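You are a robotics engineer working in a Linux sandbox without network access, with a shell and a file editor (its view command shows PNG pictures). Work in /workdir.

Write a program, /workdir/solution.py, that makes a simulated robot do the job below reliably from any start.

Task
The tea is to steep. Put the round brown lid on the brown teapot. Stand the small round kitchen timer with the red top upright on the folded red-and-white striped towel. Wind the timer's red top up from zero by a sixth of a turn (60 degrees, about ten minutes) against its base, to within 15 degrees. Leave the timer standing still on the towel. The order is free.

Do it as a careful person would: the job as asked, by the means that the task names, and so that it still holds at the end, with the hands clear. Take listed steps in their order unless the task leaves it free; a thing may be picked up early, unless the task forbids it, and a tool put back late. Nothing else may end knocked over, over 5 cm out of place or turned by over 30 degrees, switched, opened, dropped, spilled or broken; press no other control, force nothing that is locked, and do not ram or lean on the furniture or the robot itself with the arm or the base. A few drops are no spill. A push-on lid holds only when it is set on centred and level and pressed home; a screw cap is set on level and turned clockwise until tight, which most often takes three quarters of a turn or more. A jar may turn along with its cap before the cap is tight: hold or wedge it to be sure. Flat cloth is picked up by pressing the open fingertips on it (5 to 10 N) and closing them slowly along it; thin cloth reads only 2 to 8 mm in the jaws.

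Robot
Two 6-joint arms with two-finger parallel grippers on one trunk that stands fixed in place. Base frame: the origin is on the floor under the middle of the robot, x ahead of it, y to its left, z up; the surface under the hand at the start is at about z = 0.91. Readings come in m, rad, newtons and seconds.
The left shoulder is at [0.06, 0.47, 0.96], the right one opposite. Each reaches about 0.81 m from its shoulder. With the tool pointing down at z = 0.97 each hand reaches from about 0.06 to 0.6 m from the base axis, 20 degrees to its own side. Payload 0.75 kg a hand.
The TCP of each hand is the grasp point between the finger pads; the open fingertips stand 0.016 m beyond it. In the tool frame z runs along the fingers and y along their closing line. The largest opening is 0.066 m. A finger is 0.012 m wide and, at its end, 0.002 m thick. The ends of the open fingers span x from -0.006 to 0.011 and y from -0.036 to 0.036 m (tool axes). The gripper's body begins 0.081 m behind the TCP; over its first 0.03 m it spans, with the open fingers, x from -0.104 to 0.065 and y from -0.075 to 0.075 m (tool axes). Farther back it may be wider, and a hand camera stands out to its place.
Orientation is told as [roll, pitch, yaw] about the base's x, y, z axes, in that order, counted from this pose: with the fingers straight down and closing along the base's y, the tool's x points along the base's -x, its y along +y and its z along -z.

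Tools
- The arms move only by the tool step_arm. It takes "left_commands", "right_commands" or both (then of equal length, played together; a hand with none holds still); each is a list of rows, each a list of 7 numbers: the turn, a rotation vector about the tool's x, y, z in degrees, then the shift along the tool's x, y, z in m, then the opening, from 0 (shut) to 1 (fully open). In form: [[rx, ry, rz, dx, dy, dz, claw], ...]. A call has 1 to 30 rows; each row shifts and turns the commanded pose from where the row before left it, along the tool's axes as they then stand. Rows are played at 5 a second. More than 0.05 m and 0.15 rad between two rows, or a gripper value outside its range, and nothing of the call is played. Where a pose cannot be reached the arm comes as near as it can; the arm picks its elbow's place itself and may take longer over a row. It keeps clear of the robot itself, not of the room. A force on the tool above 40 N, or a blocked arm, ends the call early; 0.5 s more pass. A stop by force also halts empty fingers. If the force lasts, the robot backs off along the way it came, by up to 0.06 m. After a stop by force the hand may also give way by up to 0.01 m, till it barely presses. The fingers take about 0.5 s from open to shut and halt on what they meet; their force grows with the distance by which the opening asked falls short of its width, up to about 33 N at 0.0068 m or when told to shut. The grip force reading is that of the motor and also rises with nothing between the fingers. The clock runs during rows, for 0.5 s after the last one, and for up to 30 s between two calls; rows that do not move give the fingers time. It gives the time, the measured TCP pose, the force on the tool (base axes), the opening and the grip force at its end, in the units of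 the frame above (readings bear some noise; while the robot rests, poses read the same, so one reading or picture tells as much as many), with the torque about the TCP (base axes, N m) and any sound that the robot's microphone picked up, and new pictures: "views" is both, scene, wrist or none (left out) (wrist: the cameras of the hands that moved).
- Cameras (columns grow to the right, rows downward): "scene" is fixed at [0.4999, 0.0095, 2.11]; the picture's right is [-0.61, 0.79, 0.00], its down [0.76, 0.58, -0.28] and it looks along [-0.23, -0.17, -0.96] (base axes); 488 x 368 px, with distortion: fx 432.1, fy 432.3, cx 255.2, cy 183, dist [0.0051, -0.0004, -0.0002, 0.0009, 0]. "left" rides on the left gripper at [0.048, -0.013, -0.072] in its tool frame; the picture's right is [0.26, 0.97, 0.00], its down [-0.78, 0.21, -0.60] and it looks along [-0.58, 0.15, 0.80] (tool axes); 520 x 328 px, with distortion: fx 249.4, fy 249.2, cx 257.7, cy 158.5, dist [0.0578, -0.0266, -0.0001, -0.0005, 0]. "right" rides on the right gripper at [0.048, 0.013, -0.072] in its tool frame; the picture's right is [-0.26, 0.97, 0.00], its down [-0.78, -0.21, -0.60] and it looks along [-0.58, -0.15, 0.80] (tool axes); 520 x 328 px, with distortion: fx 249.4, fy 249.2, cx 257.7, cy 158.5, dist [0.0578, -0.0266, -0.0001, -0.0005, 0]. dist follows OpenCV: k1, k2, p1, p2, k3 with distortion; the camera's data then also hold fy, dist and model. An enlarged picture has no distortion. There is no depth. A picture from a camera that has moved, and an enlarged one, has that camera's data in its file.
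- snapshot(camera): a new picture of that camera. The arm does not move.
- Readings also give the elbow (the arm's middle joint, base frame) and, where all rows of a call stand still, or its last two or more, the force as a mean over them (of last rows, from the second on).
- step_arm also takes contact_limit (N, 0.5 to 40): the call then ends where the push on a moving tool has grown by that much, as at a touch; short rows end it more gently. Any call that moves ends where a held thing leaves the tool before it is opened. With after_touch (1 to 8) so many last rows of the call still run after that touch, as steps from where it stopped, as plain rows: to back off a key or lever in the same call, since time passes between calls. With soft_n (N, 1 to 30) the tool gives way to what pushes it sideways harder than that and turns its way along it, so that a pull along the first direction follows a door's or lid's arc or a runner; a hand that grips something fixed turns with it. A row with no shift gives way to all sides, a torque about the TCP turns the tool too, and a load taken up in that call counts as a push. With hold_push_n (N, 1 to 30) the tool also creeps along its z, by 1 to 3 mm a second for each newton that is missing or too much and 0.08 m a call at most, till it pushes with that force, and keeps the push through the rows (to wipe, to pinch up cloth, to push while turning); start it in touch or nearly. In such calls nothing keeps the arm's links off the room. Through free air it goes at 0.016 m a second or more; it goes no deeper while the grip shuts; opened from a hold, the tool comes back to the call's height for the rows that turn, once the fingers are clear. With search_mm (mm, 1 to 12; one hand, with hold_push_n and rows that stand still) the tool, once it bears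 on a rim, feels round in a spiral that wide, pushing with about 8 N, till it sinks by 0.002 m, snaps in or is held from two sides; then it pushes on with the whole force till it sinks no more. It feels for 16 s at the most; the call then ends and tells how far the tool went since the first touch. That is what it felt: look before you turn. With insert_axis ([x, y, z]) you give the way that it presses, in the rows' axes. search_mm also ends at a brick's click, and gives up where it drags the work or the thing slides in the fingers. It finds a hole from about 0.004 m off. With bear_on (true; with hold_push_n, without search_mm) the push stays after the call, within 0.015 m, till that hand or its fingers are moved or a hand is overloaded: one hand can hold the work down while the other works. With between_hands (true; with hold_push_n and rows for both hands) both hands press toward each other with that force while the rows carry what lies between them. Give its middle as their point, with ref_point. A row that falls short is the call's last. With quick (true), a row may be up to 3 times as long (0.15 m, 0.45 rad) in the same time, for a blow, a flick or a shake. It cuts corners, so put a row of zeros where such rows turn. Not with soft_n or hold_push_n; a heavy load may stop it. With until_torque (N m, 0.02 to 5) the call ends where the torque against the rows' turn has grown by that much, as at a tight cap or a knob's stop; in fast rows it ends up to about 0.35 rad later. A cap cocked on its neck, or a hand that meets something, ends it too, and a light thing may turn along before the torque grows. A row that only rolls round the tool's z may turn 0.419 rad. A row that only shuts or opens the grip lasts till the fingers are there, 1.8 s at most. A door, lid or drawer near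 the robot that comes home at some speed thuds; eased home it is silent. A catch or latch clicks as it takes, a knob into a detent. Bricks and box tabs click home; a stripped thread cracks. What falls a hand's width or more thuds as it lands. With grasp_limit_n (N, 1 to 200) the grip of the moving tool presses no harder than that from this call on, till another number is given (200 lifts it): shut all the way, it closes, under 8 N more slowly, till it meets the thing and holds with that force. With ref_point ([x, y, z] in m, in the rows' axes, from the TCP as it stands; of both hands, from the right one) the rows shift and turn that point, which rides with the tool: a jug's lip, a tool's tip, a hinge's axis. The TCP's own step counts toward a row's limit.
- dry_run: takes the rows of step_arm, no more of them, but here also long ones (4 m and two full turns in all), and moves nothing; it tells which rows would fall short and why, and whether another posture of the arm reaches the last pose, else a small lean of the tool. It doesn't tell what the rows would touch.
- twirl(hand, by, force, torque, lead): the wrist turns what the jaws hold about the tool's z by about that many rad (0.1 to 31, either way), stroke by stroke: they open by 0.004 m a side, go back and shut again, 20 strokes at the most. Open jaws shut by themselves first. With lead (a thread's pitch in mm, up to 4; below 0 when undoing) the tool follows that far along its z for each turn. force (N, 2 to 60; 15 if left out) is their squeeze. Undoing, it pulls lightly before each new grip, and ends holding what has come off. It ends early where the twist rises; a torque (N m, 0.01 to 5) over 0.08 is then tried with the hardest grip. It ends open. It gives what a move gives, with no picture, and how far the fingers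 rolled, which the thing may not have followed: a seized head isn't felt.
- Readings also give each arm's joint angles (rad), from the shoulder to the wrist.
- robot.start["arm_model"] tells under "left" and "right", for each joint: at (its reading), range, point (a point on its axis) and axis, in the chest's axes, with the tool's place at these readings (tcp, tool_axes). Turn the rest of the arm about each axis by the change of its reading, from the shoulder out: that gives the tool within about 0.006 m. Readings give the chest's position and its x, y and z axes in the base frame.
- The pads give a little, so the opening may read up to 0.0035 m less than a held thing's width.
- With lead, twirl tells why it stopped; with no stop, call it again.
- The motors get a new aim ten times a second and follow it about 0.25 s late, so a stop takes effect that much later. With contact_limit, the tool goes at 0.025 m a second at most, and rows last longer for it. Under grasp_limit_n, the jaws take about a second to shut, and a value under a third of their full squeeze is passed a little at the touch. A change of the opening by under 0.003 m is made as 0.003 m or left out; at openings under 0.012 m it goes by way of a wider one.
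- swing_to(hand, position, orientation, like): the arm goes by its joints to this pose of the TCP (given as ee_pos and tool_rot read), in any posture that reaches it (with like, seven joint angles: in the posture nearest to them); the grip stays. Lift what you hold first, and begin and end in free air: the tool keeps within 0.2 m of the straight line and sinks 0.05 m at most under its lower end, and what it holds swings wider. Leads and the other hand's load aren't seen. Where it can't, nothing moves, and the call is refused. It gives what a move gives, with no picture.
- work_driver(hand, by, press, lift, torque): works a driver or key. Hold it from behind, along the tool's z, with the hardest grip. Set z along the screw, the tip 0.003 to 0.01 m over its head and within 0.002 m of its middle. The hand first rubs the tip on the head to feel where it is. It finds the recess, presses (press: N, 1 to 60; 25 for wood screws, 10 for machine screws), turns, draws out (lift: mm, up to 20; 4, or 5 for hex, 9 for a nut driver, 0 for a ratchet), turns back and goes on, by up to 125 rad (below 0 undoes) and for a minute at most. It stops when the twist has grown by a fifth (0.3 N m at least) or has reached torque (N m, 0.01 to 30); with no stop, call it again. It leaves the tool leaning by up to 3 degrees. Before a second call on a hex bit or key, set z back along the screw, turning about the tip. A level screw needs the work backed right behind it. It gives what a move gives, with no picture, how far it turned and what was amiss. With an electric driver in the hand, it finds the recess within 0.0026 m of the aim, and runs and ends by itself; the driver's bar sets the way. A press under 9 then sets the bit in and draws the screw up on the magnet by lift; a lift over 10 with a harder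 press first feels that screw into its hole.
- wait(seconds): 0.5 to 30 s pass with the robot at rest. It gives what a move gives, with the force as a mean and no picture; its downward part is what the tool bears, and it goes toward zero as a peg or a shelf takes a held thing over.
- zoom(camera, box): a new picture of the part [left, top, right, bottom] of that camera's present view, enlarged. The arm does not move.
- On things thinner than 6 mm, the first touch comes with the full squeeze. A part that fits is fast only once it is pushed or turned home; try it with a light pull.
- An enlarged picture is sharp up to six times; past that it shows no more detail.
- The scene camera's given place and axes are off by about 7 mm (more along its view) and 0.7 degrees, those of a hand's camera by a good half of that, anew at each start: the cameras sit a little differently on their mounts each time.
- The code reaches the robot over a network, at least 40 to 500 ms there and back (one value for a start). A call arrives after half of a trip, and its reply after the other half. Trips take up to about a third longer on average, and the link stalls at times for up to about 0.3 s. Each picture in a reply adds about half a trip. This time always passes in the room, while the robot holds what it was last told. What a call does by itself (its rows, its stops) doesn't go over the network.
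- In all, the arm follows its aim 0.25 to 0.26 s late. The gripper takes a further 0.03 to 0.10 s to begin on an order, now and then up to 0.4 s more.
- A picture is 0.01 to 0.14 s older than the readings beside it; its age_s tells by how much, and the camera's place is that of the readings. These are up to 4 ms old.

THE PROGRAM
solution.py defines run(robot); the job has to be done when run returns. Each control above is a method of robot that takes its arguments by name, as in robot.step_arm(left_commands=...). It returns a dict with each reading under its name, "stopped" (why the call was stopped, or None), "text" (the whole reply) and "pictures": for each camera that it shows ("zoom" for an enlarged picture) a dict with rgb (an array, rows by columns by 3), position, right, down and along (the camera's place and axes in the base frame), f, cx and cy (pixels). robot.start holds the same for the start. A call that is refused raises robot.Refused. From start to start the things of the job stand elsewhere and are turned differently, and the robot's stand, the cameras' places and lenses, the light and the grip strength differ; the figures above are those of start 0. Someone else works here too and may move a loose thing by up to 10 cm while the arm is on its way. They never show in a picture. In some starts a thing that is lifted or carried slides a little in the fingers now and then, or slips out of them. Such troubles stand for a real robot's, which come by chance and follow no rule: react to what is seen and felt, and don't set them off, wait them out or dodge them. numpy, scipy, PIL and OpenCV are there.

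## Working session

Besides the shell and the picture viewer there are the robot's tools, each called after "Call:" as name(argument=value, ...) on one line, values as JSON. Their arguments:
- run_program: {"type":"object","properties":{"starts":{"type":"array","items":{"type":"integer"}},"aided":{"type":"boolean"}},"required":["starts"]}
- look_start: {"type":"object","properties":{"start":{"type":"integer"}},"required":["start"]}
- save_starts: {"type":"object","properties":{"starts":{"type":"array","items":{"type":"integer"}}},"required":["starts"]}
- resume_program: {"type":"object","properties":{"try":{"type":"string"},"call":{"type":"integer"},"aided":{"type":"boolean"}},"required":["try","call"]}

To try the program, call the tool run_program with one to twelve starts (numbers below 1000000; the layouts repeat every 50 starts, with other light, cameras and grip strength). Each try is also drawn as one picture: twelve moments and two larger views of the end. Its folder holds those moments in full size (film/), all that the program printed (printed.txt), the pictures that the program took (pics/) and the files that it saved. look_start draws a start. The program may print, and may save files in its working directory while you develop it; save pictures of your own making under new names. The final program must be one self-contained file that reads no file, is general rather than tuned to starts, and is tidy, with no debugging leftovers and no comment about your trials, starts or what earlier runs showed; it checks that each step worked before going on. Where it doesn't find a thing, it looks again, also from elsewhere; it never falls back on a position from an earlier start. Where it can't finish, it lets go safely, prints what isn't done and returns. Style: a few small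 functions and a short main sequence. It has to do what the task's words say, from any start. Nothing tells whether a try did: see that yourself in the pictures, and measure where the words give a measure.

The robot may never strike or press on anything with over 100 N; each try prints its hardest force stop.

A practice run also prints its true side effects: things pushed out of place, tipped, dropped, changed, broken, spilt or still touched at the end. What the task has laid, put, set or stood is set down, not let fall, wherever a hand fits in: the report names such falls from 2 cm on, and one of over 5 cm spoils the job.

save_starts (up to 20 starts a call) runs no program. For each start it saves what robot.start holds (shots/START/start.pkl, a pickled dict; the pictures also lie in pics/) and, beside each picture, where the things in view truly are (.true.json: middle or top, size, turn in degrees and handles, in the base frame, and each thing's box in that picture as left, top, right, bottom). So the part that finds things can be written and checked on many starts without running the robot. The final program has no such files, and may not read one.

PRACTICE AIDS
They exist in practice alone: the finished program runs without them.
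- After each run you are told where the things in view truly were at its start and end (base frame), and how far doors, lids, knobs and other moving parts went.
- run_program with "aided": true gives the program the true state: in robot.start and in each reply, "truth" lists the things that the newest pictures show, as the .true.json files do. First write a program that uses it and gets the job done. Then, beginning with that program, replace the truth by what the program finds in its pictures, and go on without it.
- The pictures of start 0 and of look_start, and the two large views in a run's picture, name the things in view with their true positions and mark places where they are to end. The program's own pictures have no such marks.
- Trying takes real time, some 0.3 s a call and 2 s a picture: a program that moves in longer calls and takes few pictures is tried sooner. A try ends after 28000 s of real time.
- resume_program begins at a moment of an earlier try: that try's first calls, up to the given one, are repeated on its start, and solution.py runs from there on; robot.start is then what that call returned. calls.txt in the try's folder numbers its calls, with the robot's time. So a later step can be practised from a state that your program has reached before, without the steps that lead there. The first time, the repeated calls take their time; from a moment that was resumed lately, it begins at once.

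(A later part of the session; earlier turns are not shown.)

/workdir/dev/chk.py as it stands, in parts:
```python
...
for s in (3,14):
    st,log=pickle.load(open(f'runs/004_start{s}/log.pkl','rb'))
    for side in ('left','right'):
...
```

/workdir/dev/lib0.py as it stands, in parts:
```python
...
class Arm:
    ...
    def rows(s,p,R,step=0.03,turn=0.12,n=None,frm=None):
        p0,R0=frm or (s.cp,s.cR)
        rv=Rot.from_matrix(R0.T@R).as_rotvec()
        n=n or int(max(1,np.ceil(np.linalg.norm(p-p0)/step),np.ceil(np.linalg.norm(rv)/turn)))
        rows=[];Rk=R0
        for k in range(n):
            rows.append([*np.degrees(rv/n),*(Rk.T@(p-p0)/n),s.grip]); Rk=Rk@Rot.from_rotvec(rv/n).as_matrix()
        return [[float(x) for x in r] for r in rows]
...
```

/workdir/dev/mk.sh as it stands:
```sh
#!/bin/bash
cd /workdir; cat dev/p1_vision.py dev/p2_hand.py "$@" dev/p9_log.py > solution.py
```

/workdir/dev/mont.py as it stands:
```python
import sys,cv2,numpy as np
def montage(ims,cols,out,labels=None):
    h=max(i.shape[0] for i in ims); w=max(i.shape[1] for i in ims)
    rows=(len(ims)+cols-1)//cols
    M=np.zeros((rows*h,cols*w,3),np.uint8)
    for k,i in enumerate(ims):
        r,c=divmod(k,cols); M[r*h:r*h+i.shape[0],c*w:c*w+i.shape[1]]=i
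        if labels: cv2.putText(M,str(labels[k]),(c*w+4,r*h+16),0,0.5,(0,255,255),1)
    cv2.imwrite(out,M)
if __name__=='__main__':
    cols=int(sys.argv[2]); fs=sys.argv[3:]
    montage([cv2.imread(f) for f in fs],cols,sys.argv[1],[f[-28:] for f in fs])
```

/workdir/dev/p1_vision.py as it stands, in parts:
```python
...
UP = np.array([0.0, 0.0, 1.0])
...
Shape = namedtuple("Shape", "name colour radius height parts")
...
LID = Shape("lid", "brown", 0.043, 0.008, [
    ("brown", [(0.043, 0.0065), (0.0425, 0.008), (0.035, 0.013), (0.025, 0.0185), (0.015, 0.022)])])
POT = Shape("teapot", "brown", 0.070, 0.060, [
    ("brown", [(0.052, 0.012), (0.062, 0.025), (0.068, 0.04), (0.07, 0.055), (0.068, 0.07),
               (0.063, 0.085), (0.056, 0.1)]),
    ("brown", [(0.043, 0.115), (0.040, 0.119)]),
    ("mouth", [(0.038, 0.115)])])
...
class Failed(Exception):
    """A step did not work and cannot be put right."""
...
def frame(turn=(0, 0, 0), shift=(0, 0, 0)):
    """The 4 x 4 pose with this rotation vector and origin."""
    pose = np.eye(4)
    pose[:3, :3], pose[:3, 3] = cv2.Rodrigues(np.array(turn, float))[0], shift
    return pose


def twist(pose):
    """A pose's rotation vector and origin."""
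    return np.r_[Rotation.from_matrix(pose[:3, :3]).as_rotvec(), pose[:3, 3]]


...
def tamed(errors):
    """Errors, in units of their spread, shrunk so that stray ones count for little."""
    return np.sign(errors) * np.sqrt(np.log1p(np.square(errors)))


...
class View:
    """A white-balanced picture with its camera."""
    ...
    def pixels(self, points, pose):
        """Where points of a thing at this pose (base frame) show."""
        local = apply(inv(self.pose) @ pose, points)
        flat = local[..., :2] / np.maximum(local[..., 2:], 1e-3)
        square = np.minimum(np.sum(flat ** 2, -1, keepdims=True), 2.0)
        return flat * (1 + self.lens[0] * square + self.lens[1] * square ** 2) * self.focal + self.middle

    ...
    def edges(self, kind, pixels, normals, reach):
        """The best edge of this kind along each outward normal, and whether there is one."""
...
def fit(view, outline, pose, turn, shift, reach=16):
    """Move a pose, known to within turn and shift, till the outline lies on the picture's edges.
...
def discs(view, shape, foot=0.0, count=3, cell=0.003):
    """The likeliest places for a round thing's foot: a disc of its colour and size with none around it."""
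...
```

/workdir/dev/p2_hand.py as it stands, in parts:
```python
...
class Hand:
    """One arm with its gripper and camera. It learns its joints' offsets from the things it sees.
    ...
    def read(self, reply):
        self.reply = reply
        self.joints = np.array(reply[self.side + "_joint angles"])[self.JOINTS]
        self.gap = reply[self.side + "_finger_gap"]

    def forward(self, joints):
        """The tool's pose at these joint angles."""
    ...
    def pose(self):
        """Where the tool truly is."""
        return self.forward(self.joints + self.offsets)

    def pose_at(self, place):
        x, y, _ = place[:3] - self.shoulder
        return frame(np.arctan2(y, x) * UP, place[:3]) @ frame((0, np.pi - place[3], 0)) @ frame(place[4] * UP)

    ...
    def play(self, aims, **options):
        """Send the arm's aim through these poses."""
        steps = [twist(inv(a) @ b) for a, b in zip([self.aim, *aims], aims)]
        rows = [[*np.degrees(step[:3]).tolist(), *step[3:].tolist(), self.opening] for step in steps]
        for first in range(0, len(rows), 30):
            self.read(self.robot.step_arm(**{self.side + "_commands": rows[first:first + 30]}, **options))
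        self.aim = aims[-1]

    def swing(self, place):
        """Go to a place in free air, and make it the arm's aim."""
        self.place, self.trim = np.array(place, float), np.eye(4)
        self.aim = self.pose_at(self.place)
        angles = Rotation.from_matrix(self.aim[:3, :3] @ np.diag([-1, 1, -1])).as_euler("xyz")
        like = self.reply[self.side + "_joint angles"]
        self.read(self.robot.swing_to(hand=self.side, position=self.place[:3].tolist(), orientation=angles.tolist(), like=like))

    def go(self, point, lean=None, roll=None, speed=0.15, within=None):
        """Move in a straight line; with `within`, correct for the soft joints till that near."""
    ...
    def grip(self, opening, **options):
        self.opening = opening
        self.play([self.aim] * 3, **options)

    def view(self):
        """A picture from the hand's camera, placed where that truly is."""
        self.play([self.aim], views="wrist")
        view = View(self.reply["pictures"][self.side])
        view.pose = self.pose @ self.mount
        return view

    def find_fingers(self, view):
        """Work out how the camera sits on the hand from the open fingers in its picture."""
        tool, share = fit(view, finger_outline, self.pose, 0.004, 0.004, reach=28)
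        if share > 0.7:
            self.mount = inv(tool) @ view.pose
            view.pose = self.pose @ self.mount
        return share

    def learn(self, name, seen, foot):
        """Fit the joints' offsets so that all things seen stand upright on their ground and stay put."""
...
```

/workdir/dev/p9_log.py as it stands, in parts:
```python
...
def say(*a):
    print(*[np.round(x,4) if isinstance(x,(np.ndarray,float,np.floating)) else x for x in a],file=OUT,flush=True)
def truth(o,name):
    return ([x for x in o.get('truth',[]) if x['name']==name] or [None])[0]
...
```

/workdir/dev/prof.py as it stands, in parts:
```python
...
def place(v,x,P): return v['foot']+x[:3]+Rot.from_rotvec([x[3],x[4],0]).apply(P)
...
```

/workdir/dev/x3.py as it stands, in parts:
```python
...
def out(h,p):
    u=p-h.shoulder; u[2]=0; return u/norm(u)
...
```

View /workdir/dev/m1.png

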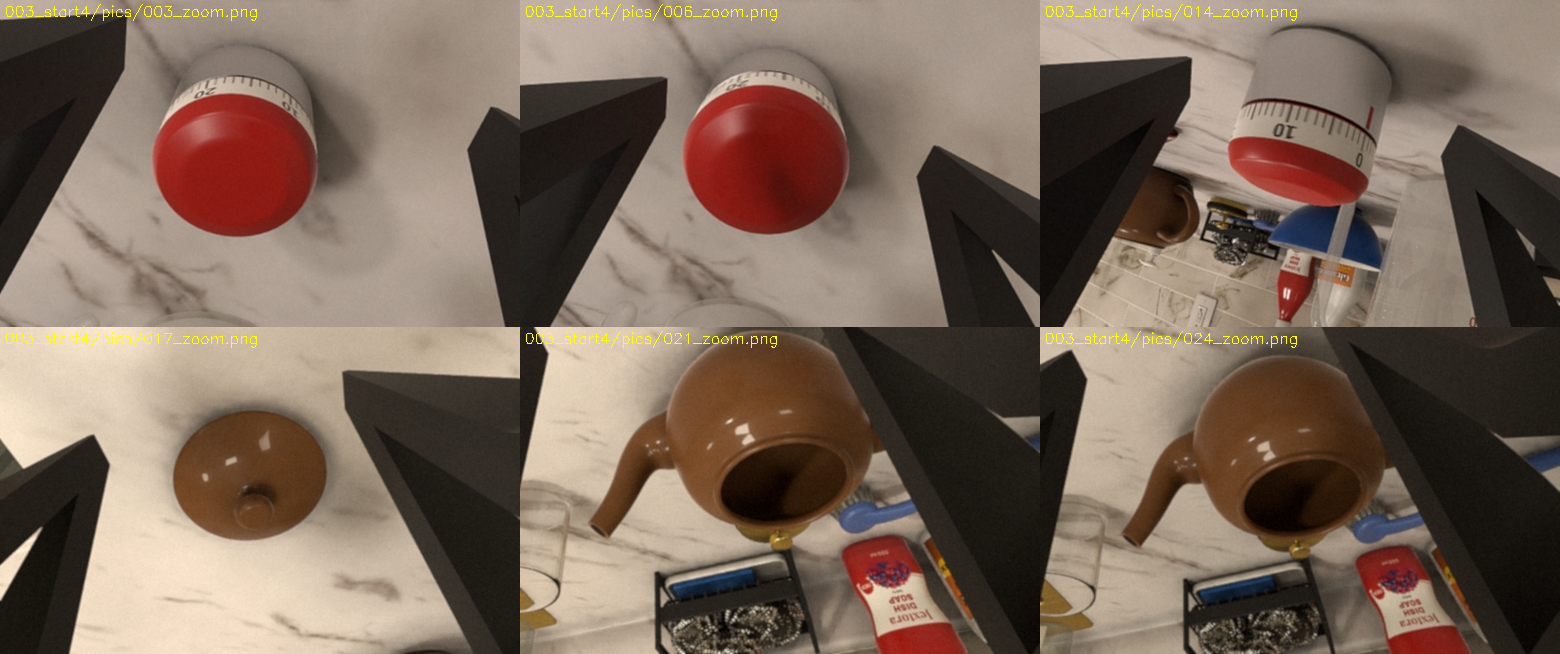

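```bash
cd /workdir; python - <<'E'
import json,pickle,numpy as np
n=np.linalg.norm
st=pickle.load(open('shots/0/start.pkl','rb')); print(st['arm_model']['left']['range'])
for s in range(40):
    T={x['name']:x for x in json.load(open(f'shots/{s}/pics/000_scene.true.json'))['things']}
    c=lambda k:np.array(T[k]['centre'][:2]) if k in T else np.array([9,9.])
    L,R=np.array([.06,.47]),np.array([.06,-.47])
    t,w,l,p,j,m=c('kitchen timer'),c('folded tea towel'),c('teapot lid'),c('teapot'),c('measuring jug'),c('mug')
    print(f"{s:2} timer {t} L{n(t-L):.2f} R{n(t-R):.2f} towel {w} L{n(w-L):.2f} R{n(w-R):.2f} t-w {n(t-w):.2f} jug {n(t-j):.2f} w-jug {n(w-j):.2f} w-pot {n(w-p):.2f}| lid R{n(l-R):.2f} pot R{n(p-R):.3f} l-p {n(l-p):.2f} l-w {n(l-w):.2f} potyaw {T['teapot']['yaw']}")
E
```

```text
[[-3.05433, 3.05433], [-1.81514, 1.22173], [0.0, 0.0], [0.03491, 3.10669], [-3.05433, 3.05433], [-1.8326, 2.19911], [-3.05433, 3.05433]]
 0 timer [0.271 0.122] L0.41 R0.63 towel [ 0.41  -0.179] L0.74 R0.46 t-w 0.33 jug 12.45 w-jug 12.57 w-pot 0.27| lid R0.34 pot R0.574 l-p 0.24 l-w 0.25 potyaw 90.0
 1 timer [0.29  0.045] L0.48 R0.56 towel [0.46 0.01] L0.61 R0.62 t-w 0.17 jug 0.37 w-jug 0.30 w-pot 0.26| lid R0.38 pot R0.624 l-p 0.27 l-w 0.27 potyaw 90.0
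 2 timer [0.403 0.25 ] L0.41 R0.80 towel [0.341 0.035] L0.52 R0.58 t-w 0.22 jug 0.18 w-jug 0.34 w-pot 0.36| lid R0.39 pot R0.624 l-p 0.26 l-w 0.25 potyaw 90.0
 3 timer [0.413 0.343] L0.38 R0.89 towel [0.441 0.101] L0.53 R0.69 t-w 0.24 jug 0.16 w-jug 0.27 w-pot 0.32| lid R0.49 pot R0.640 l-p 0.23 l-w 0.22 potyaw -109.0
 4 timer [0.396 0.323] L0.37 R0.86 towel [0.411 0.024] L0.57 R0.61 t-w 0.30 jug 0.18 w-jug 0.35 w-pot 0.27| lid R0.38 pot R0.648 l-p 0.28 l-w 0.25 potyaw 90.0
 5 timer [0.308 0.247] L0.33 R0.76 towel [ 0.363 -0.005] L0.56 R0.56 t-w 0.26 jug 0.27 w-jug 0.36 w-pot 0.32| lid R0.36 pot R0.624 l-p 0.26 l-w 0.30 potyaw 90.0
 6 timer [0.391 0.311] L0.37 R0.85 towel [0.376 0.042] L0.53 R0.60 t-w 0.27 jug 0.20 w-jug 0.40 w-pot 0.28| lid R0.46 pot R0.675 l-p 0.21 l-w 0.28 potyaw 90.0
 7 timer [0.408 0.094] L0.51 R0.66 towel [ 0.468 -0.093] L0.70 R0.56 t-w 0.20 jug 12.37 w-jug 12.47 w-pot 0.28| lid R0.48 pot R0.635 l-p 0.18 l-w 0.18 potyaw 90.0
 8 timer [0.259 0.345] L0.24 R0.84 towel [0.414 0.055] L0.55 R0.63 t-w 0.33 jug 0.32 w-jug 0.32 w-pot 0.33| lid R0.44 pot R0.639 l-p 0.20 l-w 0.35 potyaw 95.0
 9 timer [0.409 0.215] L0.43 R0.77 towel [ 0.378 -0.003] L0.57 R0.56 t-w 0.22 jug 0.23 w-jug 0.38 w-pot 0.35| lid R0.46 pot R0.670 l-p 0.21 l-w 0.30 potyaw 90.0
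10 timer [0.349 0.198] L0.40 R0.73 towel [0.502 0.007] L0.64 R0.65 t-w 0.24 jug 12.34 w-jug 12.37 w-pot 0.22| lid R0.52 pot R0.733 l-p 0.21 l-w 0.22 potyaw -89.0
11 timer [0.344 0.258] L0.35 R0.78 towel [ 0.329 -0.034] L0.57 R0.51 t-w 0.29 jug 0.23 w-jug 0.40 w-pot 0.32| lid R0.38 pot R0.667 l-p 0.31 l-w 0.34 potyaw 83.0
12 timer [0.323 0.299] L0.31 R0.81 towel [0.387 0.046] L0.54 R0.61 t-w 0.26 jug 0.25 w-jug 0.34 w-pot 0.28| lid R0.46 pot R0.651 l-p 0.19 l-w 0.28 potyaw 80.0
13 timer [0.366 0.346] L0.33 R0.87 towel [0.343 0.134] L0.44 R0.67 t-w 0.21 jug 0.21 w-jug 0.31 w-pot 0.34| lid R0.39 pot R0.574 l-p 0.23 l-w 0.31 potyaw -136.0
14 timer [0.351 0.326] L0.32 R0.85 towel [0.393 0.04 ] L0.54 R0.61 t-w 0.29 jug 0.22 w-jug 0.35 w-pot 0.29| lid R0.40 pot R0.648 l-p 0.26 l-w 0.34 potyaw 90.0
15 timer [0.381 0.218] L0.41 R0.76 towel [ 0.414 -0.002] L0.59 R0.59 t-w 0.22 jug 0.23 w-jug 0.37 w-pot 0.26| lid R0.50 pot R0.668 l-p 0.17 l-w 0.21 potyaw -85.0
16 timer [0.33  0.172] L0.40 R0.70 towel [0.483 0.   ] L0.63 R0.63 t-w 0.23 jug 12.37 w-jug 12.39 w-pot 0.24| lid R0.50 pot R0.692 l-p 0.20 l-w 0.27 potyaw 90.0
17 timer [0.407 0.181] L0.45 R0.74 towel [0.43  0.001] L0.60 R0.60 t-w 0.18 jug 0.24 w-jug 0.34 w-pot 0.31| lid R0.46 pot R0.617 l-p 0.16 l-w 0.28 potyaw -91.0
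18 timer [0.252 0.25 ] L0.29 R0.75 towel [0.465 0.137] L0.52 R0.73 t-w 0.24 jug 0.35 w-jug 0.27 w-pot 0.32| lid R0.48 pot R0.689 l-p 0.21 l-w 0.38 potyaw -93.0
19 timer [0.386 0.339] L0.35 R0.87 towel [0.356 0.052] L0.51 R0.60 t-w 0.29 jug 0.19 w-jug 0.36 w-pot 0.31| lid R0.41 pot R0.629 l-p 0.23 l-w 0.35 potyaw -2.0
20 timer [0.302 0.285] L0.30 R0.79 towel [ 0.423 -0.007] L0.60 R0.59 t-w 0.32 jug 0.27 w-jug 0.33 w-pot 0.29| lid R0.36 pot R0.647 l-p 0.30 l-w 0.27 potyaw -96.0
21 timer [0.364 0.247] L0.38 R0.78 towel [ 0.402 -0.068] L0.64 R0.53 t-w 0.32 jug 0.21 w-jug 0.35 w-pot 0.28| lid R0.31 pot R0.604 l-p 0.29 l-w 0.28 potyaw 90.0
22 timer [0.455 0.171] L0.50 R0.75 towel [0.462 0.006] L0.61 R0.62 t-w 0.17 jug 12.29 w-jug 12.40 w-pot 0.21| lid R0.48 pot R0.735 l-p 0.26 l-w 0.17 potyaw -92.0
23 timer [0.309 0.301] L0.30 R0.81 towel [ 0.417 -0.06 ] L0.64 R0.54 t-w 0.38 jug 0.27 w-jug 0.38 w-pot 0.24| lid R0.43 pot R0.624 l-p 0.20 l-w 0.20 potyaw 90.0
24 timer [0.405 0.32 ] L0.38 R0.86 towel [0.328 0.122] L0.44 R0.65 t-w 0.21 jug 0.17 w-jug 0.33 w-pot 0.33| lid R0.50 pot R0.676 l-p 0.23 l-w 0.20 potyaw 173.0
25 timer [0.354 0.308] L0.34 R0.83 towel [0.413 0.041] L0.56 R0.62 t-w 0.27 jug 0.23 w-jug 0.38 w-pot 0.25| lid R0.41 pot R0.675 l-p 0.28 l-w 0.25 potyaw 90.0
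26 timer [0.291 0.304] L0.28 R0.81 towel [0.353 0.062] L0.50 R0.61 t-w 0.25 jug 0.29 w-jug 0.35 w-pot 0.34| lid R0.44 pot R0.648 l-p 0.21 l-w 0.30 potyaw 90.0
27 timer [0.329 0.256] L0.34 R0.77 towel [0.403 0.054] L0.54 R0.63 t-w 0.22 jug 0.26 w-jug 0.33 w-pot 0.29| lid R0.50 pot R0.660 l-p 0.21 l-w 0.18 potyaw 90.0
28 timer [0.421 0.281] L0.41 R0.83 towel [0.475 0.047] L0.59 R0.66 t-w 0.24 jug 12.23 w-jug 12.36 w-pot 0.30| lid R0.49 pot R0.732 l-p 0.25 l-w 0.34 potyaw 81.0
29 timer [0.285 0.209] L0.34 R0.72 towel [0.397 0.001] L0.58 R0.58 t-w 0.24 jug 0.32 w-jug 0.38 w-pot 0.27| lid R0.46 pot R0.648 l-p 0.20 l-w 0.18 potyaw 90.0
30 timer [0.432 0.343] L0.39 R0.89 towel [ 0.403 -0.001] L0.58 R0.58 t-w 0.35 jug 0.19 w-jug 0.40 w-pot 0.28| lid R0.47 pot R0.620 l-p 0.17 l-w 0.19 potyaw -82.0
31 timer [0.373 0.416] L0.32 R0.94 towel [0.497 0.15 ] L0.54 R0.76 t-w 0.29 jug 0.20 w-jug 0.25 w-pot 0.28| lid R0.45 pot R0.586 l-p 0.21 l-w 0.31 potyaw -9.0
32 timer [0.345 0.171] L0.41 R0.70 towel [0.51 0.06] L0.61 R0.70 t-w 0.20 jug 12.36 w-jug 12.33 w-pot 0.26| lid R0.52 pot R0.692 l-p 0.17 l-w 0.26 potyaw 90.0
33 timer [0.443 0.267] L0.43 R0.83 towel [0.401 0.073] L0.52 R0.64 t-w 0.20 jug 0.19 w-jug 0.34 w-pot 0.32| lid R0.54 pot R0.676 l-p 0.17 l-w 0.21 potyaw -95.0
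34 timer [0.281 0.2  ] L0.35 R0.71 towel [0.47  0.087] L0.56 R0.69 t-w 0.22 jug 0.32 w-jug 0.27 w-pot 0.23| lid R0.39 pot R0.617 l-p 0.23 l-w 0.32 potyaw -180.0
35 timer [0.462 0.266] L0.45 R0.84 towel [0.423 0.017] L0.58 R0.61 t-w 0.25 jug 12.21 w-jug 12.42 w-pot 0.29| lid R0.42 pot R0.662 l-p 0.24 l-w 0.30 potyaw -95.0
36 timer [0.272 0.228] L0.32 R0.73 towel [0.383 0.044] L0.53 R0.61 t-w 0.21 jug 0.32 w-jug 0.35 w-pot 0.32| lid R0.49 pot R0.603 l-p 0.18 l-w 0.19 potyaw -82.0
37 timer [0.42  0.252] L0.42 R0.81 towel [0.518 0.053] L0.62 R0.70 t-w 0.22 jug 12.25 w-jug 12.33 w-pot 0.26| lid R0.45 pot R0.692 l-p 0.24 l-w 0.33 potyaw -176.0
38 timer [0.324 0.347] L0.29 R0.86 towel [0.437 0.019] L0.59 R0.62 t-w 0.35 jug 0.30 w-jug 0.37 w-pot 0.28| lid R0.45 pot R0.692 l-p 0.25 l-w 0.23 potyaw 90.0
39 timer [0.41  0.362] L0.37 R0.90 towel [0.39  0.105] L0.49 R0.66 t-w 0.26 jug 0.22 w-jug 0.33 w-pot 0.37| lid R0.45 pot R0.692 l-p 0.30 l-w 0.24 potyaw 90.0
```

```bash
cd /workdir; python - <<'E'
import re
p='dev/p2_hand.py'; s=open(p).read()
s=s.replace('''            self.read(self.robot.step_arm(**{self.side + "_commands": rows[first:first + 30]}, **options))
        self.aim = aims[-1]
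''','''            self.read(self.robot.step_arm(**{self.side + "_commands": rows[first:first + 30]}, **options))
            if self.reply["stopped"]:
                self.aim, self.trim, pose = self.forward(self.joints), np.eye(4), self.pose
                self.place = np.r_[pose[:3, 3], np.arctan2(pose[:3, 2] @ self.outward(pose[:3, 3]), -pose[2, 2]), 0]
                self.place[4] = twist(inv(self.pose_at(self.place)) @ pose)[2]
                raise Failed(self.reply["stopped"])
        self.aim = aims[-1]
''')
s=s.replace('''    def pose_at(self, place):
''','''    def outward(self, point):
        """The level direction from the shoulder to a point."""
        level = (point - self.shoulder) * [1, 1, 0]
        return level / norm(level)

    def lean_for(self, point, least=0.0):
        """The least lean with which the tool reaches a point."""
        leans = np.arange(least, 1.3, 0.01)
        wrists = point + 0.2 * (np.outer(np.cos(leans), UP) - np.outer(np.sin(leans), self.outward(point)))
        return next(iter(leans[norm(wrists - self.shoulder, axis=1) < 0.592]), 1.3)

    def pose_at(self, place):
''')
open(p,'w').write(s)
E
cat > dev/x4.py <<'E'

def zoom(h,P,half):
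    v=h.view(); u,w=v.pixels(np.array([P]),np.eye(4))[0]
    box=[int(np.clip(u-half*1.58,0,400)),int(np.clip(w-half,0,250)),int(np.clip(u+half*1.58,100,520)),int(np.clip(w+half,60,328))]
    h.robot.zoom(camera=h.side,box=box); VIEWS.append((len(h.robot.log)-1,h.side,h.joints.copy()))
VIEWS=[]
def look(h,shape,guess=None,foot=0.0,half=None):
    v=h.view()
    if not h.sightings: say('fingers',h.find_fingers(v))
    cands=list(discs(v,shape,foot))+([guess] if guess is not None else [])
    best=max((fit(v,partial(round_outline,shape),frame(shift=p),0.05,0.02) for p in cands),key=lambda r:r[1])
    P=h.learn(shape.name,best[0],foot)
    say('look',len(h.robot.log)-1,shape.name,best[1],'raw',best[0][:3,3],np.degrees(best[0][:2,2]).round(1),'->',P[:3,3],np.degrees(P[:2,2]).round(1),'offs',np.degrees(h.offsets).round(1))
    if half: zoom(h,P[:3,3]+(0.02 if shape is LID else 0.07)*UP,half)
    return P[:3,3]
def tr(h,tag):
    o=h.robot.snapshot(camera='scene')
    for n in ('teapot lid','teapot'):
        t=truth(o,n); say('   ',tag,n,*([t['centre'],'yaw',t['yaw'],'tilt',t['tilt'],t['foot_top_z']] if t else []))
def run(robot):
    L,R=Hand(robot,'left'),Hand(robot,'right')
    L.swing([0.25,0.5,1.16,0,0]); R.swing([0.25,-0.5,1.16,0,0])
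    v=View(robot.snapshot(camera='scene')['pictures']['scene'])
    D=next(discs(v,LID)); P=next(discs(v,POT)); say(D,P)
    u=R.outward(D); w=R.outward(P); lean=R.lean_for(P+0.165*UP,0.5); say('lean',lean)
    R.go(D-0.1*u+0.2*UP,lean=0.15); D=look(R,LID,half=50)
    R.go(D-0.07*u+0.12*UP,lean=0.3,roll=0.6); D=look(R,LID,half=70)
    R.go(P-0.16*w+0.24*UP,lean=0.4,roll=0); P=look(R,POT,P,half=90)
    R.go(P-0.08*w+0.26*UP,lean=0.5); P=look(R,POT,P,half=100)
    R.go(P-0.14*w+0.17*UP,lean=0.7); P=look(R,POT,P,half=110)
    R.go(P-0.16*w+0.11*UP,lean=0.9); P=look(R,POT,P,half=110)
    R.go(D-0.07*u+0.17*UP,lean=0.5); D=look(R,LID,D,half=60)
    R.go(D-0.05*u+0.09*UP,lean=0.5); D=look(R,LID,D,half=70)
    R.go(D-0.09*u+0.05*UP,lean=0.7); D=look(R,LID,D,half=60)
    R.go(D-0.06*u+0.045*UP,lean=0.7); D=look(R,LID,D,half=70)
    z=np.sin(lean)*u-np.cos(lean)*UP; x=-np.cos(lean)*u-np.sin(lean)*UP
    K=lambda: D+0.035*UP-0.008*z-0.003*x
    R.go(K()-0.04*z,lean=lean,within=0.002); D=look(R,LID,D)
    R.grip(0.6)
    R.go(K()-0.008*z,within=0.0015,speed=0.04)
    R.go(K(),within=0.0015,speed=0.04); st(R); tr(R,'pre'); zoom(R,D+0.03*UP,50)
    R.grip(0); st(R,'shut'); tr(R,'shut'); zoom(R,D+0.03*UP,50)
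    held=inv(R.pose)@frame(shift=D)
    def inhand():
        v=R.view(); Q,q=fit(v,partial(round_outline,LID),R.pose@held,0.08,0.004); H=inv(R.pose)@Q
        say('held',len(robot.log)-1,q,(H[:3,3]-held[:3,3])*1000,np.degrees(Q[:2,2])); return H
    R.go(np.r_[R.place[:2],1.09],speed=0.08); st(R,'lift'); tr(R,'lift'); inhand()
    off=R.pose[:3,3]-(R.pose@held)[:3,3]; off=np.dot(off,u)*w+off[2]*UP
    L.go([0.42,0.05,1.07],lean=1.1); L.view()
    R.go(P+off+0.135*UP,within=0.0015); st(R,'hover'); H=inhand(); tr(R,'hover')
    zoom(L,P+0.13*UP,50)
    for zz in (0.125,0.119,0.114,0.109):
        R.go(P+off+zz*UP,speed=0.02,within=0.0015 if zz>0.12 else None); st(R,'down'); tr(R,zz)
    inhand()
    R.grip(0.7); st(R,'open'); tr(R,'open')
    R.go(R.place[:3]-0.015*w+0.025*UP); R.view(); tr(R,'end'); R.grip(1)
    R.go(P-0.14*w+0.17*UP,lean=0.7); zoom(R,P+0.11*UP,70)
    pickle.dump((VIEWS,R.offsets,R.mount),open('views.pkl','wb'))
E
dev/mk.sh dev/x4.py
```

```text
(no output)
```

Call:
run_program(starts=[5], aided=true)

```text
start 5: the program crashed; ended at 71 s after 65 calls; force stops 0; side effects: teapot lid is still touched; picture: runs/009_start5/film.png
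truly, at the start (base frame, m): teapot lid middle [0.384, -0.305, 0.93], turned 80.0 degrees; teapot middle [0.62, -0.194, 0.969], turned 90.0 degrees; kitchen timer middle [0.308, 0.247, 0.927], turned -81.0 degrees; folded tea towel middle [0.363, -0.005, 0.918], turned -110.0 degrees; dial middle [0.308, 0.247, 0.958], turned to 0.0 degrees (shut 0.0, open 355.0); measuring jug middle [0.575, 0.285, 0.982], turned -130.0 degrees
truly, at the end (base frame, m): teapot lid middle [0.384, -0.307, 1.051], turned 80.0 degrees; teapot middle [0.62, -0.194, 0.969], turned 90.0 degrees; kitchen timer middle [0.308, 0.247, 0.927], turned -81.0 degrees; folded tea towel middle [0.363, -0.005, 0.918], turned -110.0 degrees; dial middle [0.308, 0.247, 0.958], turned to 0.0 degrees (shut 0.0, open 355.0); mug middle [0.4, 0.581, 0.965], turned -90.0 degrees; tumbler middle [0.7, -0.43, 0.956], turned -90.0 degrees; measuring jug middle [0.575, 0.285, 0.982], turned -130.0 degrees; sink stopper middle [0.785, -0.2, 0.938], turned -90.0 degrees; mug middle [0.551, -0.601, 0.772], turned 29.0 degrees
truly, parts that move: dial turns from 0 (shut) to 355 (open) degrees: 0 at the start, 0 to 0 on the way, 0 at the end
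Traceback (most recent call last):
  File "solution.py", line 397, in run
    try: _run(r)
         ~~~~^^^
  File "solution.py", line 361, in run
    L.go([0.42,0.05,1.07],lean=1.1); L.view()
    ~~~~^^^^^^^^^^^^^^^^^^^^^^^^^^^
  File "solution.py", line 269, in go
    self.play(aims)
    ~~~~~~~~~^^^^^^
  File "solution.py", line 242, in play
    self.read(self.robot.step_arm(**{self.side + "_commands": rows[first:first + 30]}, **options))
              ~~~~~~~~~~~~~~~~~~~^^^^^^^^^^^^^^^^^^^^^^^^^^^^^^^^^^^^^^^^^^^^^^^^^^^^^^^^^^^^^^^^
  File "solution.py", line 380, in g
    o=f(**k); s.log.append((n,k,o))
Refused: row 1 steps farther than a row can; nothing moved
```

```bash
cd /workdir; cat runs/009_start5/out.txt | cut -c1-200; ls runs/009_start5/pics/*zoom.png | xargs python dev/mont.py dev/m1.png 3
```

```text
[ 0.375 -0.296  0.91 ] [ 0.612 -0.191  0.91 ]
lean 0.54
fingers 1.0
look 5 lid 1.0 raw [ 0.3827 -0.307   0.9098] [-0.3  1.2] -> [ 0.3807 -0.2992  0.91  ] [0.  0.1] offs [ 0.   0.   0.   1.1 -0.3  0.2]
look 9 lid 1.0 raw [ 0.3819 -0.3012  0.9105] [0.1 0.4] -> [ 0.3839 -0.303   0.9103] [0.1 0.2] offs [ 0.   0.1  0.1  0.8 -0.6  1.9]
look 13 teapot 0.4458 raw [ 0.627  -0.1851  0.9084] [-3.6 -0.9] -> [ 0.6238 -0.1876  0.9095] [-3.5 -0.6] offs [-0.1 -0.4  0.4  0.8 -0.2  1.6]
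look 17 teapot 0.3375 raw [ 0.6212 -0.1865  0.9117] [-3.1 -2. ] -> [ 0.6209 -0.1878  0.9107] [-3.1 -1.6] offs [-0.1 -0.3  0.2  0.7  0.   0.7]
look 21 teapot 0.2917 raw [ 0.62   -0.1891  0.908 ] [-1.2  1.8] -> [ 0.6193 -0.1891  0.9084] [-0.9  1.4] offs [-0.1 -0.3  0.1  0.9  0.2  1.3]
look 25 teapot 0.1917 raw [0.8725 0.002  0.9124] [ 6.3 -1.1] -> [0.8694 0.0048 0.9104] [ 6.2 -0.5] offs [-0.  -0.4  0.1  0.8  0.5  0.7]
look 29 lid 0.5625 raw [ 0.3789 -0.3069  0.91  ] [0.6 1.5] -> [ 0.3789 -0.3061  0.91  ] [0.6 1.3] offs [ 0.  -0.4  0.1  0.9  0.4  0.8]
look 33 lid 0.8375 raw [ 0.38   -0.3048  0.9102] [0.2 1. ] -> [ 0.3801 -0.3043  0.9101] [0.3 0.9] offs [ 0.  -0.3  0.2  1.   0.3  0.9]
look 37 lid 0.7125 raw [ 0.3806 -0.3034  0.9085] [1.1 1.4] -> [ 0.3815 -0.3029  0.909 ] [1.  1.3] offs [ 0.  -0.2  0.1  1.   0.1  1. ]
look 41 lid 0.6875 raw [ 0.3826 -0.3035  0.9102] [0.6 1.2] -> [ 0.3828 -0.3034  0.9103] [0.6 1. ] offs [ 0.  -0.2  0.1  1.  -0.1  1.3]
look 46 lid 0.4625 raw [ 0.3825 -0.3038  0.9115] [0.8 1. ] -> [ 0.3829 -0.3035  0.9113] [0.7 0.8] offs [ 0.  -0.2  0.2  1.  -0.4  1.4]
           n=54 t=61.3 [ 0.3816 -0.3042  0.9547  0.54    0.    ] miss(tool) [-0.2 -0.2 -0.2] [ 0.3 -0.2 -0.2] trim [-1.6  1.1 -0.1] F [0.3, -1.9, 5.9] T [-0.03, 0.17, -0.04] gap 0.0399
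    pre teapot lid [0.384, -0.305, 0.93] yaw 80.0 tilt 0 [0.91, 0.95]
    pre teapot [0.62, -0.194, 0.969] yaw 90.0 tilt 0 [0.91, 1.029]
shut       n=58 t=64.5 [ 0.3816 -0.3042  0.9547  0.54    0.    ] miss(tool) [1.1 0.4 0.7] [ 0.2  0.  -0.2] trim [-1.6  1.1 -0.1] F [-5.8, -4.9, 0.3] T [0.28, -0.29, 0.0] gap 0.0186
    shut teapot lid [0.384, -0.305, 0.93] yaw 80.0 tilt 0 [0.91, 0.95]
    shut teapot [0.62, -0.194, 0.969] yaw 90.0 tilt 0 [0.91, 1.029]
lift       n=62 t=68.8 [ 0.3816 -0.3042  1.09    0.54    0.    ] miss(tool) [ 8.5 -1.1 14.4] [ 0.   2.5 -0. ] trim [0. 0. 0.] F [1.2, -0.4, -9.3] T [0.2, -0.19, 0.03] gap 0.0186
    lift teapot lid [0.384, -0.307, 1.051] yaw 80.0 tilt 2 [1.029, 1.072]
    lift teapot [0.62, -0.194, 0.969] yaw 90.0 tilt 0 [0.91, 1.029]
held 64 0.4 [0.8702 0.0155 0.6156] [2.1322 1.3561]
```

View /workdir/dev/m1.png

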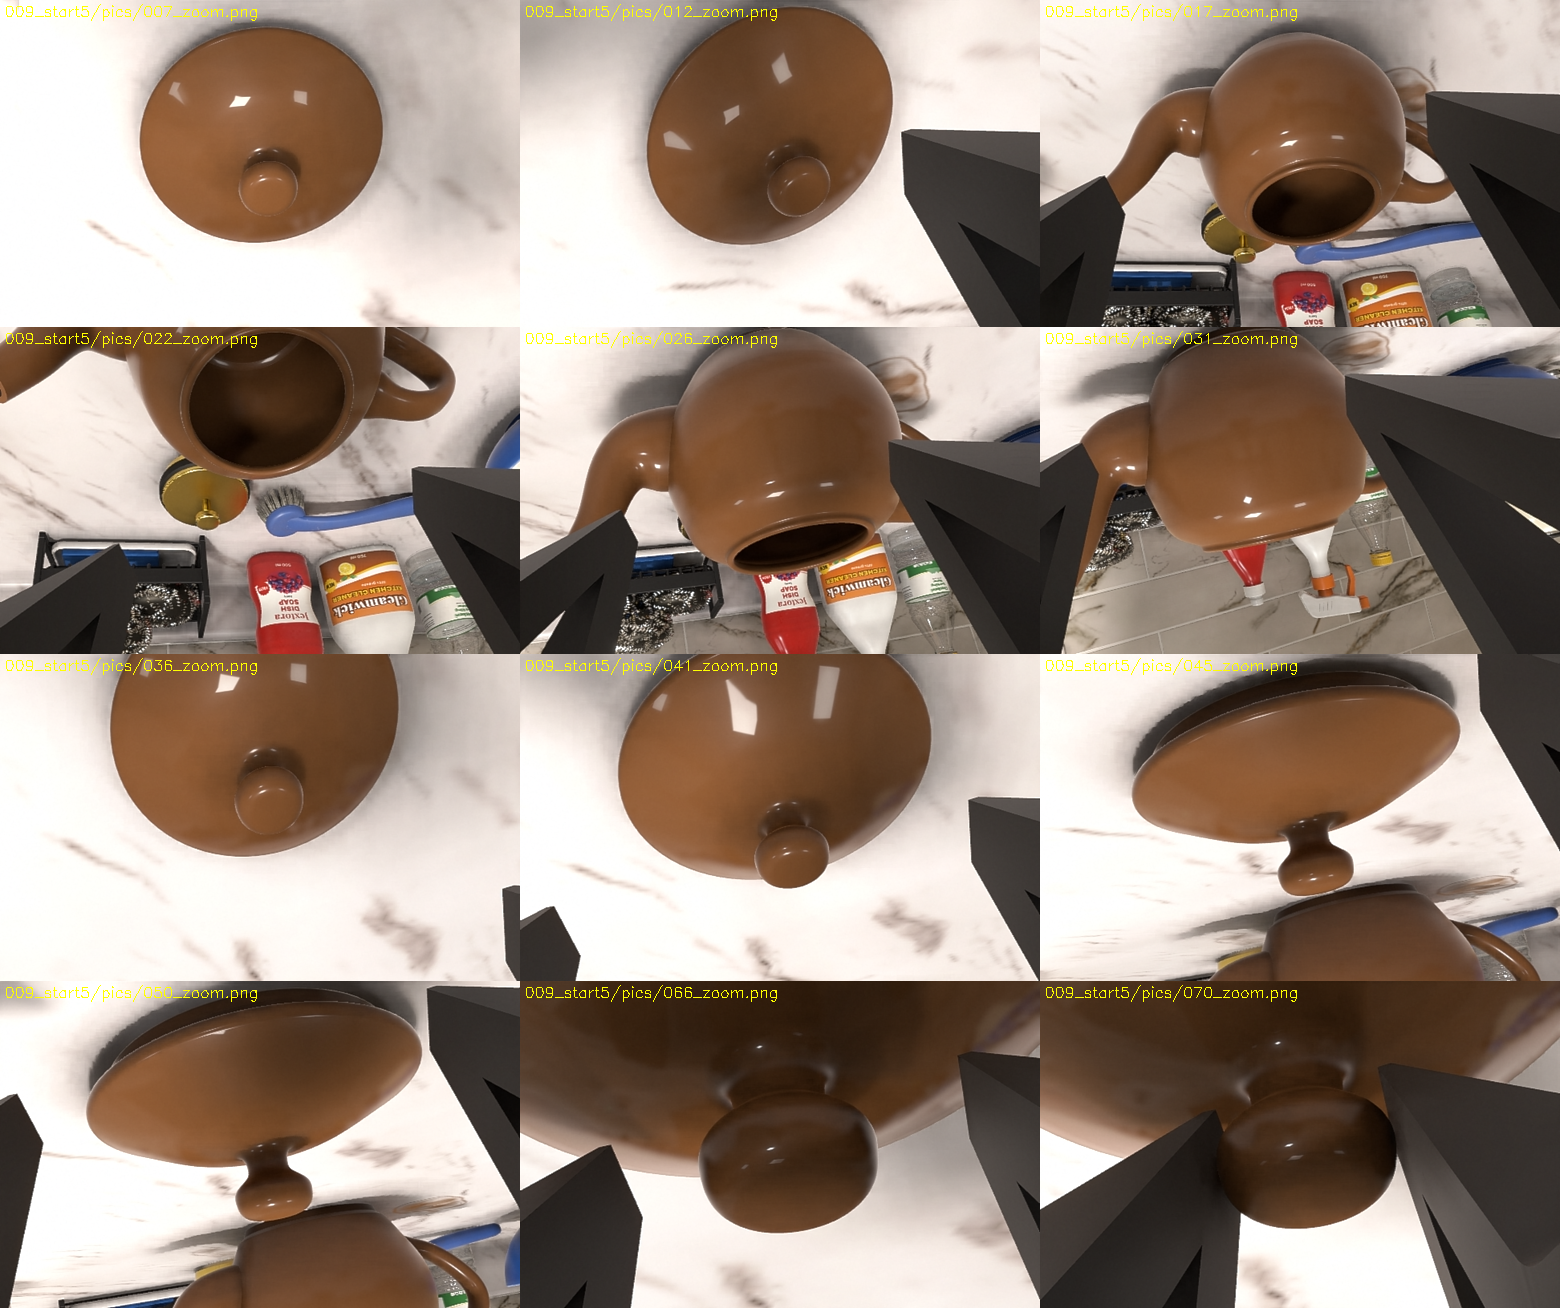

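```bash
cd /workdir; cat > dev/prof2.py <<'E'
import sys,pickle,types; sys.path.insert(0,'dev')
exec(open('dev/p1_vision.py').read()+open('dev/p2_hand.py').read())
from mont import montage
def load(run,side,offs):
    log=pickle.load(open(run+'/log.pkl','rb')); h=Hand(types.SimpleNamespace(start=log[0][2]),side); h.offsets=np.radians(offs); out=[]; first=True
    for i,(n,k,o) in enumerate(log):
        if side+'_joint angles' in o: h.read(o)
        for cam,p in o.get('pictures',{}).items():
            if i and (cam==side or cam=='zoom' and k['camera']==side):
                v=View(p); v.pose=h.pose@h.mount; v.raw=p['rgb']; v.i=i; v.zoom=cam=='zoom'
                if first: h.find_fingers(v); first=False
                out.append(v)
    return out
def bundle(V,foot,parts,m,reaches,free,pri=0.003):
    sh=lambda m:Shape('',None,0,0,parts(m)); m0=m.copy(); X=np.zeros((len(V),5)); nf=len(m)
    pose=lambda x:frame([x[3],x[4],0],foot+x[:3])
    ang=np.linspace(0,2*np.pi,240,endpoint=False); C=np.c_[np.cos(ang),np.sin(ang)]
    pts=lambda rings:np.vstack([np.c_[r*C,np.full(240,z)] for r,z in rings])
    for reach in reaches:
        for v,x in zip(V,X):
            v.parts=[]; sc=v.focal[0]/250
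            for kind,rings in parts(m):
                px=v.pixels(pts(rings),pose(x)); idx=(px@C[::2].T).argmax(0)
                e,ok=v.edges(kind,px[idx],C[::2],reach*sc**0.8); v.parts.append((idx[ok],e[ok],C[::2][ok]))
        def res(v,P,x): return np.concatenate([((v.pixels(p[idx],pose(x))-e)*n).sum(1) for p,(idx,e,n) in zip(P,v.parts)])
        fs=max(0.5,reach/3)
        def f(z):
            P=[pts(r) for k,r in parts(z[:nf] if reach<=free else m)]; X=z[nf:].reshape(-1,5)
            r=np.concatenate([res(v,P,x)/(v.focal[0]/250)**0.5 for v,x in zip(V,X)])
            return np.r_[tamed(r/fs),(X/[.003,.003,.0015,.01,.01]).ravel(),(z[:nf]-m0)/pri]
        s=least_squares(f,np.r_[m,X.ravel()],x_scale=1e-3,max_nfev=5); X=s.x[nf:].reshape(-1,5)
        if reach<=free: m=s.x[:nf]
    for k,r in parts(m): print(k,[(round(float(a),4),round(float(b),4)) for a,b in r])
    ims=[]; P=[pts(r) for k,r in parts(m)]
    for v,x in zip(V,X):
        r=res(v,P,x); print(v.i,v.zoom,(x[:3]*1000).round(1),np.degrees(x[3:]).round(2),len(r),np.median(np.abs(r)).round(2),np.mean(np.abs(r)<1).round(2))
        im=v.raw[...,::-1].copy()
        for p in P:
            uv=v.pixels(p,pose(x))
            for u,w in uv[(uv@C[::2].T).argmax(0)]: cv2.circle(im,(int(u+.5),int(w+.5)),1,(0,255,0),-1)
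        if v.zoom: ims.append(im)
    montage(ims[:9],3,'dev/m1.png')
if __name__=='__main__':
    V=load('runs/009_start5','right',[0,-0.2,0.2,1,-0.4,1.4])
    if sys.argv[1]=='lid':
        V=[v for v in V if v.i in (5,7,9,11,29,31,33,35,37,39,41,43,46,56)]
        bundle(V,np.array([0.383,-0.304,0.91]),lambda m:[('brown',[(m[0],m[1]),(0.043,m[2]),(0.041,m[3]),(0.036,m[4]),(0.029,m[5]),(0.02,m[6]),(0.011,m[7])]),
            ('brown',[(m[8],0.032),(m[9],0.034),(m[10],0.036),(m[11],0.038),(m[12],0.0395),(0.002,0.04)])],
            np.array([.042,.006,.008,.011,.0145,.018,.021,.023,.009,.0098,.0098,.008,.005]),[10,6,3,3,2,2,1.5,1,1],3)
    else:
        V=[v for v in V if v.i in (13,15,17,19,21,23,25,27)]
        Z=[.003,.012,.022,.035,.05,.065,.078,.09,.1]
        bundle(V,np.array([0.62,-0.19,0.91]),lambda m:[('brown',list(zip(m[:9],Z))+[(m[9],m[10])]),('brown',[(m[11],m[12]),(m[13],m[14]),(m[15],0.119)]),('mouth',[(m[16],m[17])])],
            np.array([.044,.053,.061,.067,.07,.069,.066,.061,.055,.048,.107,.0435,.115,.043,.1175,.041,.037,.116]),[10,6,4,3,3,2,2,1.5,1,1],4)
E
time python dev/prof2.py lid
```

```text
brown [(0.0429, 0.0086), (0.043, 0.0093), (0.041, 0.0111), (0.036, 0.0138), (0.029, 0.018), (0.02, 0.0201), (0.011, 0.023)]
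brown [(0.0082, 0.032), (0.0095, 0.034), (0.0095, 0.036), (0.009, 0.038), (0.0076, 0.0395), (0.002, 0.04)]
5 False [-1.6  2.5 -1.9] [-0.03 -0.23] 120 0.06 1.0
7 True [-1.1  2.9 -1.2] [-0.07 -0.04] 120 0.08 1.0
9 False [-0.7  1.5 -1.5] [-0.07 -0.3 ] 120 0.06 1.0
11 True [-0.2  1.8 -0.9] [ 0.02 -0.31] 114 0.08 1.0
29 False [-0.5  0.6 -2.1] [-0.21 -0.14] 69 0.06 1.0
31 True [-0.6  0.6 -1.9] [-0.22 -0.25] 77 0.1 1.0
33 False [-0.3  0.9 -1.3] [-0.24 -0.35] 151 0.1 1.0
35 True [-0.2  1.1 -1. ] [-0.31 -0.27] 137 0.2 0.98
37 False [-0.   1.3 -2.3] [-0.56 -0.08] 218 0.15 1.0
39 True [ 0.2  1.6 -1.3] [-0.22 -1.02] 198 0.14 0.96
41 False [ 0.8  0.8 -1.2] [-0.56 -0.41] 190 0.18 1.0
43 True [ 0.8  0.7 -0.8] [-0.34 -1.06] 186 0.18 0.95
46 False [ 0.7  0.5 -0.6] [-0.32 -0.2 ] 103 0.1 0.96
56 False [ 0.2  0.4 -0.9] [-0.42 -0.7 ] 104 0.1 0.99
real	0m7.611s
user	0m11.331s
sys	0m0.196s
```

View /workdir/dev/m1.png

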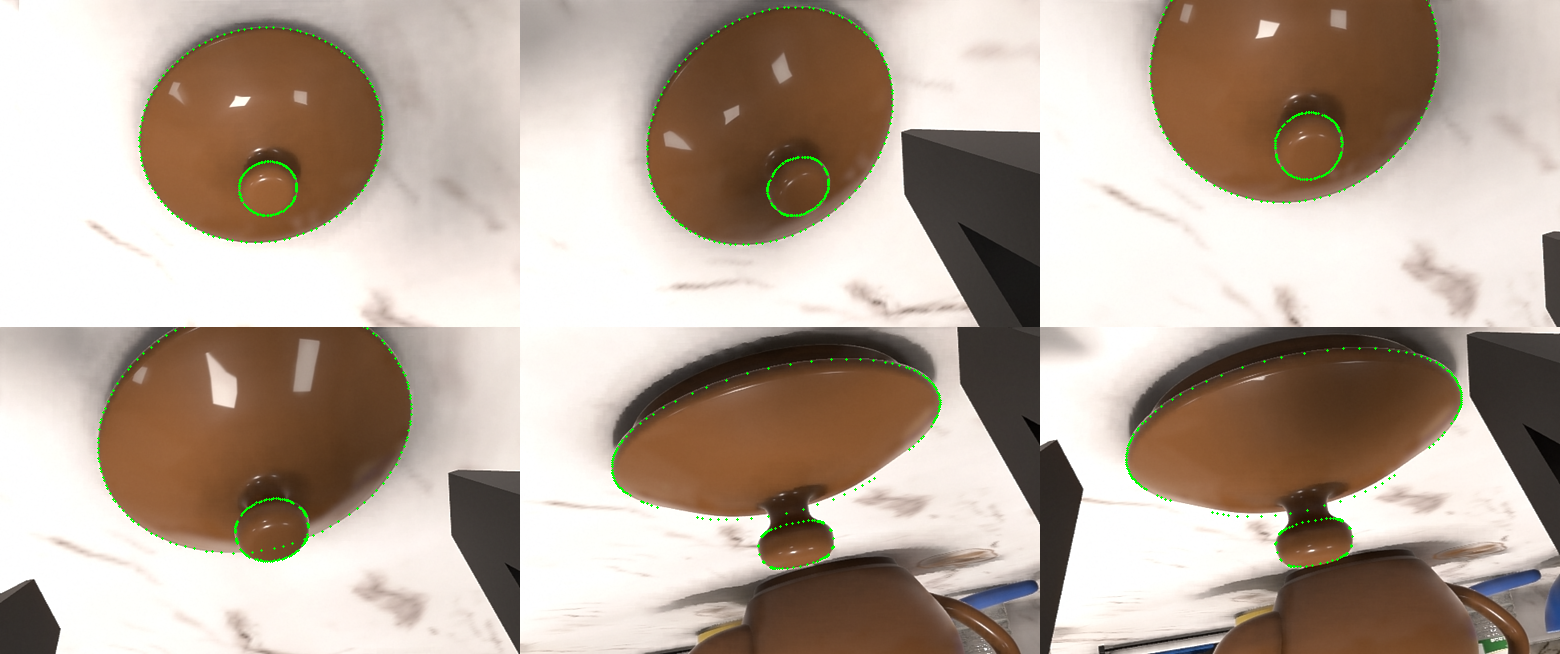

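```bash
cd /workdir; python - <<'E'
s=open('dev/prof2.py').read()
s=s.replace("""(0.011,m[7])]),
            ('brown',[(m[8],0.032),(m[9],0.034),(m[10],0.036),(m[11],0.038),(m[12],0.0395),(0.002,0.04)])],
            np.array([.042,.006,.008,.011,.0145,.018,.021,.023,.009,.0098,.0098,.008,.005])""","""(0.011,m[7]),(m[13],0.0)]),
            ('brown',[(m[8],0.031),(m[9],0.033),(m[10],0.035),(m[11],0.037),(m[12],0.039),(0.002,0.04)])],
            np.array([.0425,.0075,.0085,.0105,.013,.0158,.018,.0195,.0082,.0095,.0096,.009,.006,.036])""")
open('dev/prof2.py','w').write(s)
E
python dev/prof2.py lid; cp dev/m1.png dev/m2.png;  python dev/prof2.py pot
```

```text
brown [(0.043, 0.0082), (0.043, 0.009), (0.041, 0.0105), (0.036, 0.0128), (0.029, 0.0166), (0.02, 0.018), (0.011, 0.0195), (0.0364, 0.0)]
brown [(0.0076, 0.031), (0.0093, 0.033), (0.0095, 0.035), (0.0092, 0.037), (0.0077, 0.039), (0.002, 0.04)]
5 False [-1.5  2.5 -1.7] [-0.05 -0.11] 120 0.07 1.0
7 True [-1.  3. -1.] [-0.1   0.09] 120 0.1 1.0
9 False [-0.5  1.6 -1.3] [-0.07 -0.19] 120 0.05 1.0
11 True [-0.1  1.9 -0.7] [-0.01 -0.15] 114 0.09 0.99
29 False [-0.4  0.6 -1.8] [-0.28 -0.07] 69 0.05 1.0
31 True [-0.5  0.7 -1.6] [-0.33 -0.13] 77 0.11 1.0
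33 False [-0.2  1.  -0.9] [-0.33 -0.24] 152 0.12 0.98
35 True [-0.1  1.1 -0.7] [-0.34 -0.14] 139 0.16 0.96
37 False [ 0.3  1.4 -1.9] [-0.39 -0.47] 229 0.15 1.0
39 True [ 0.3  1.7 -0.9] [-0.47 -0.43] 221 0.19 0.94
41 False [ 1.   0.9 -0.8] [-0.42 -0.69] 218 0.18 1.0
43 True [ 0.8  0.8 -0.5] [-0.46 -0.55] 208 0.16 0.97
46 False [ 0.8  0.5 -0.3] [-0.3 -0.1] 103 0.11 0.93
56 False [ 0.2  0.4 -0.5] [-0.54 -0.28] 105 0.07 1.0
brown [(0.0469, 0.003), (0.053, 0.012), (0.061, 0.022), (0.0698, 0.035), (0.0717, 0.05), (0.0688, 0.065), (0.0662, 0.078), (0.0633, 0.09), (0.0598, 0.1), (0.0462, 0.112)]
brown [(0.0422, 0.1161), (0.0389, 0.1183), (0.0349, 0.119)]
mouth [(0.0385, 0.1152)]
13 False [-3.8  3.4 -1.3] [-0.32  0.28] 170 0.12 0.92
15 True [-3.2  4.1 -0. ] [-0.08 -0.28] 170 0.22 0.91
17 False [-0.4  3.2 -0.5] [ 0.05 -1.29] 150 0.25 0.88
19 True [-1.2  3.4  0.7] [-0.04 -0.79] 172 0.27 0.85
21 False [-4.6  2.8 -1. ] [-0.81  0.77] 200 0.25 0.91
23 True [-5.   2.6 -0.7] [-0.8   0.69] 194 0.27 0.83
25 False [-1.1  4.1 -3.7] [ 0.04 -0.45] 162 0.15 0.99
27 True [-1.9  3.1 -2.6] [-0.39 -0.54] 141 0.11 0.98
```

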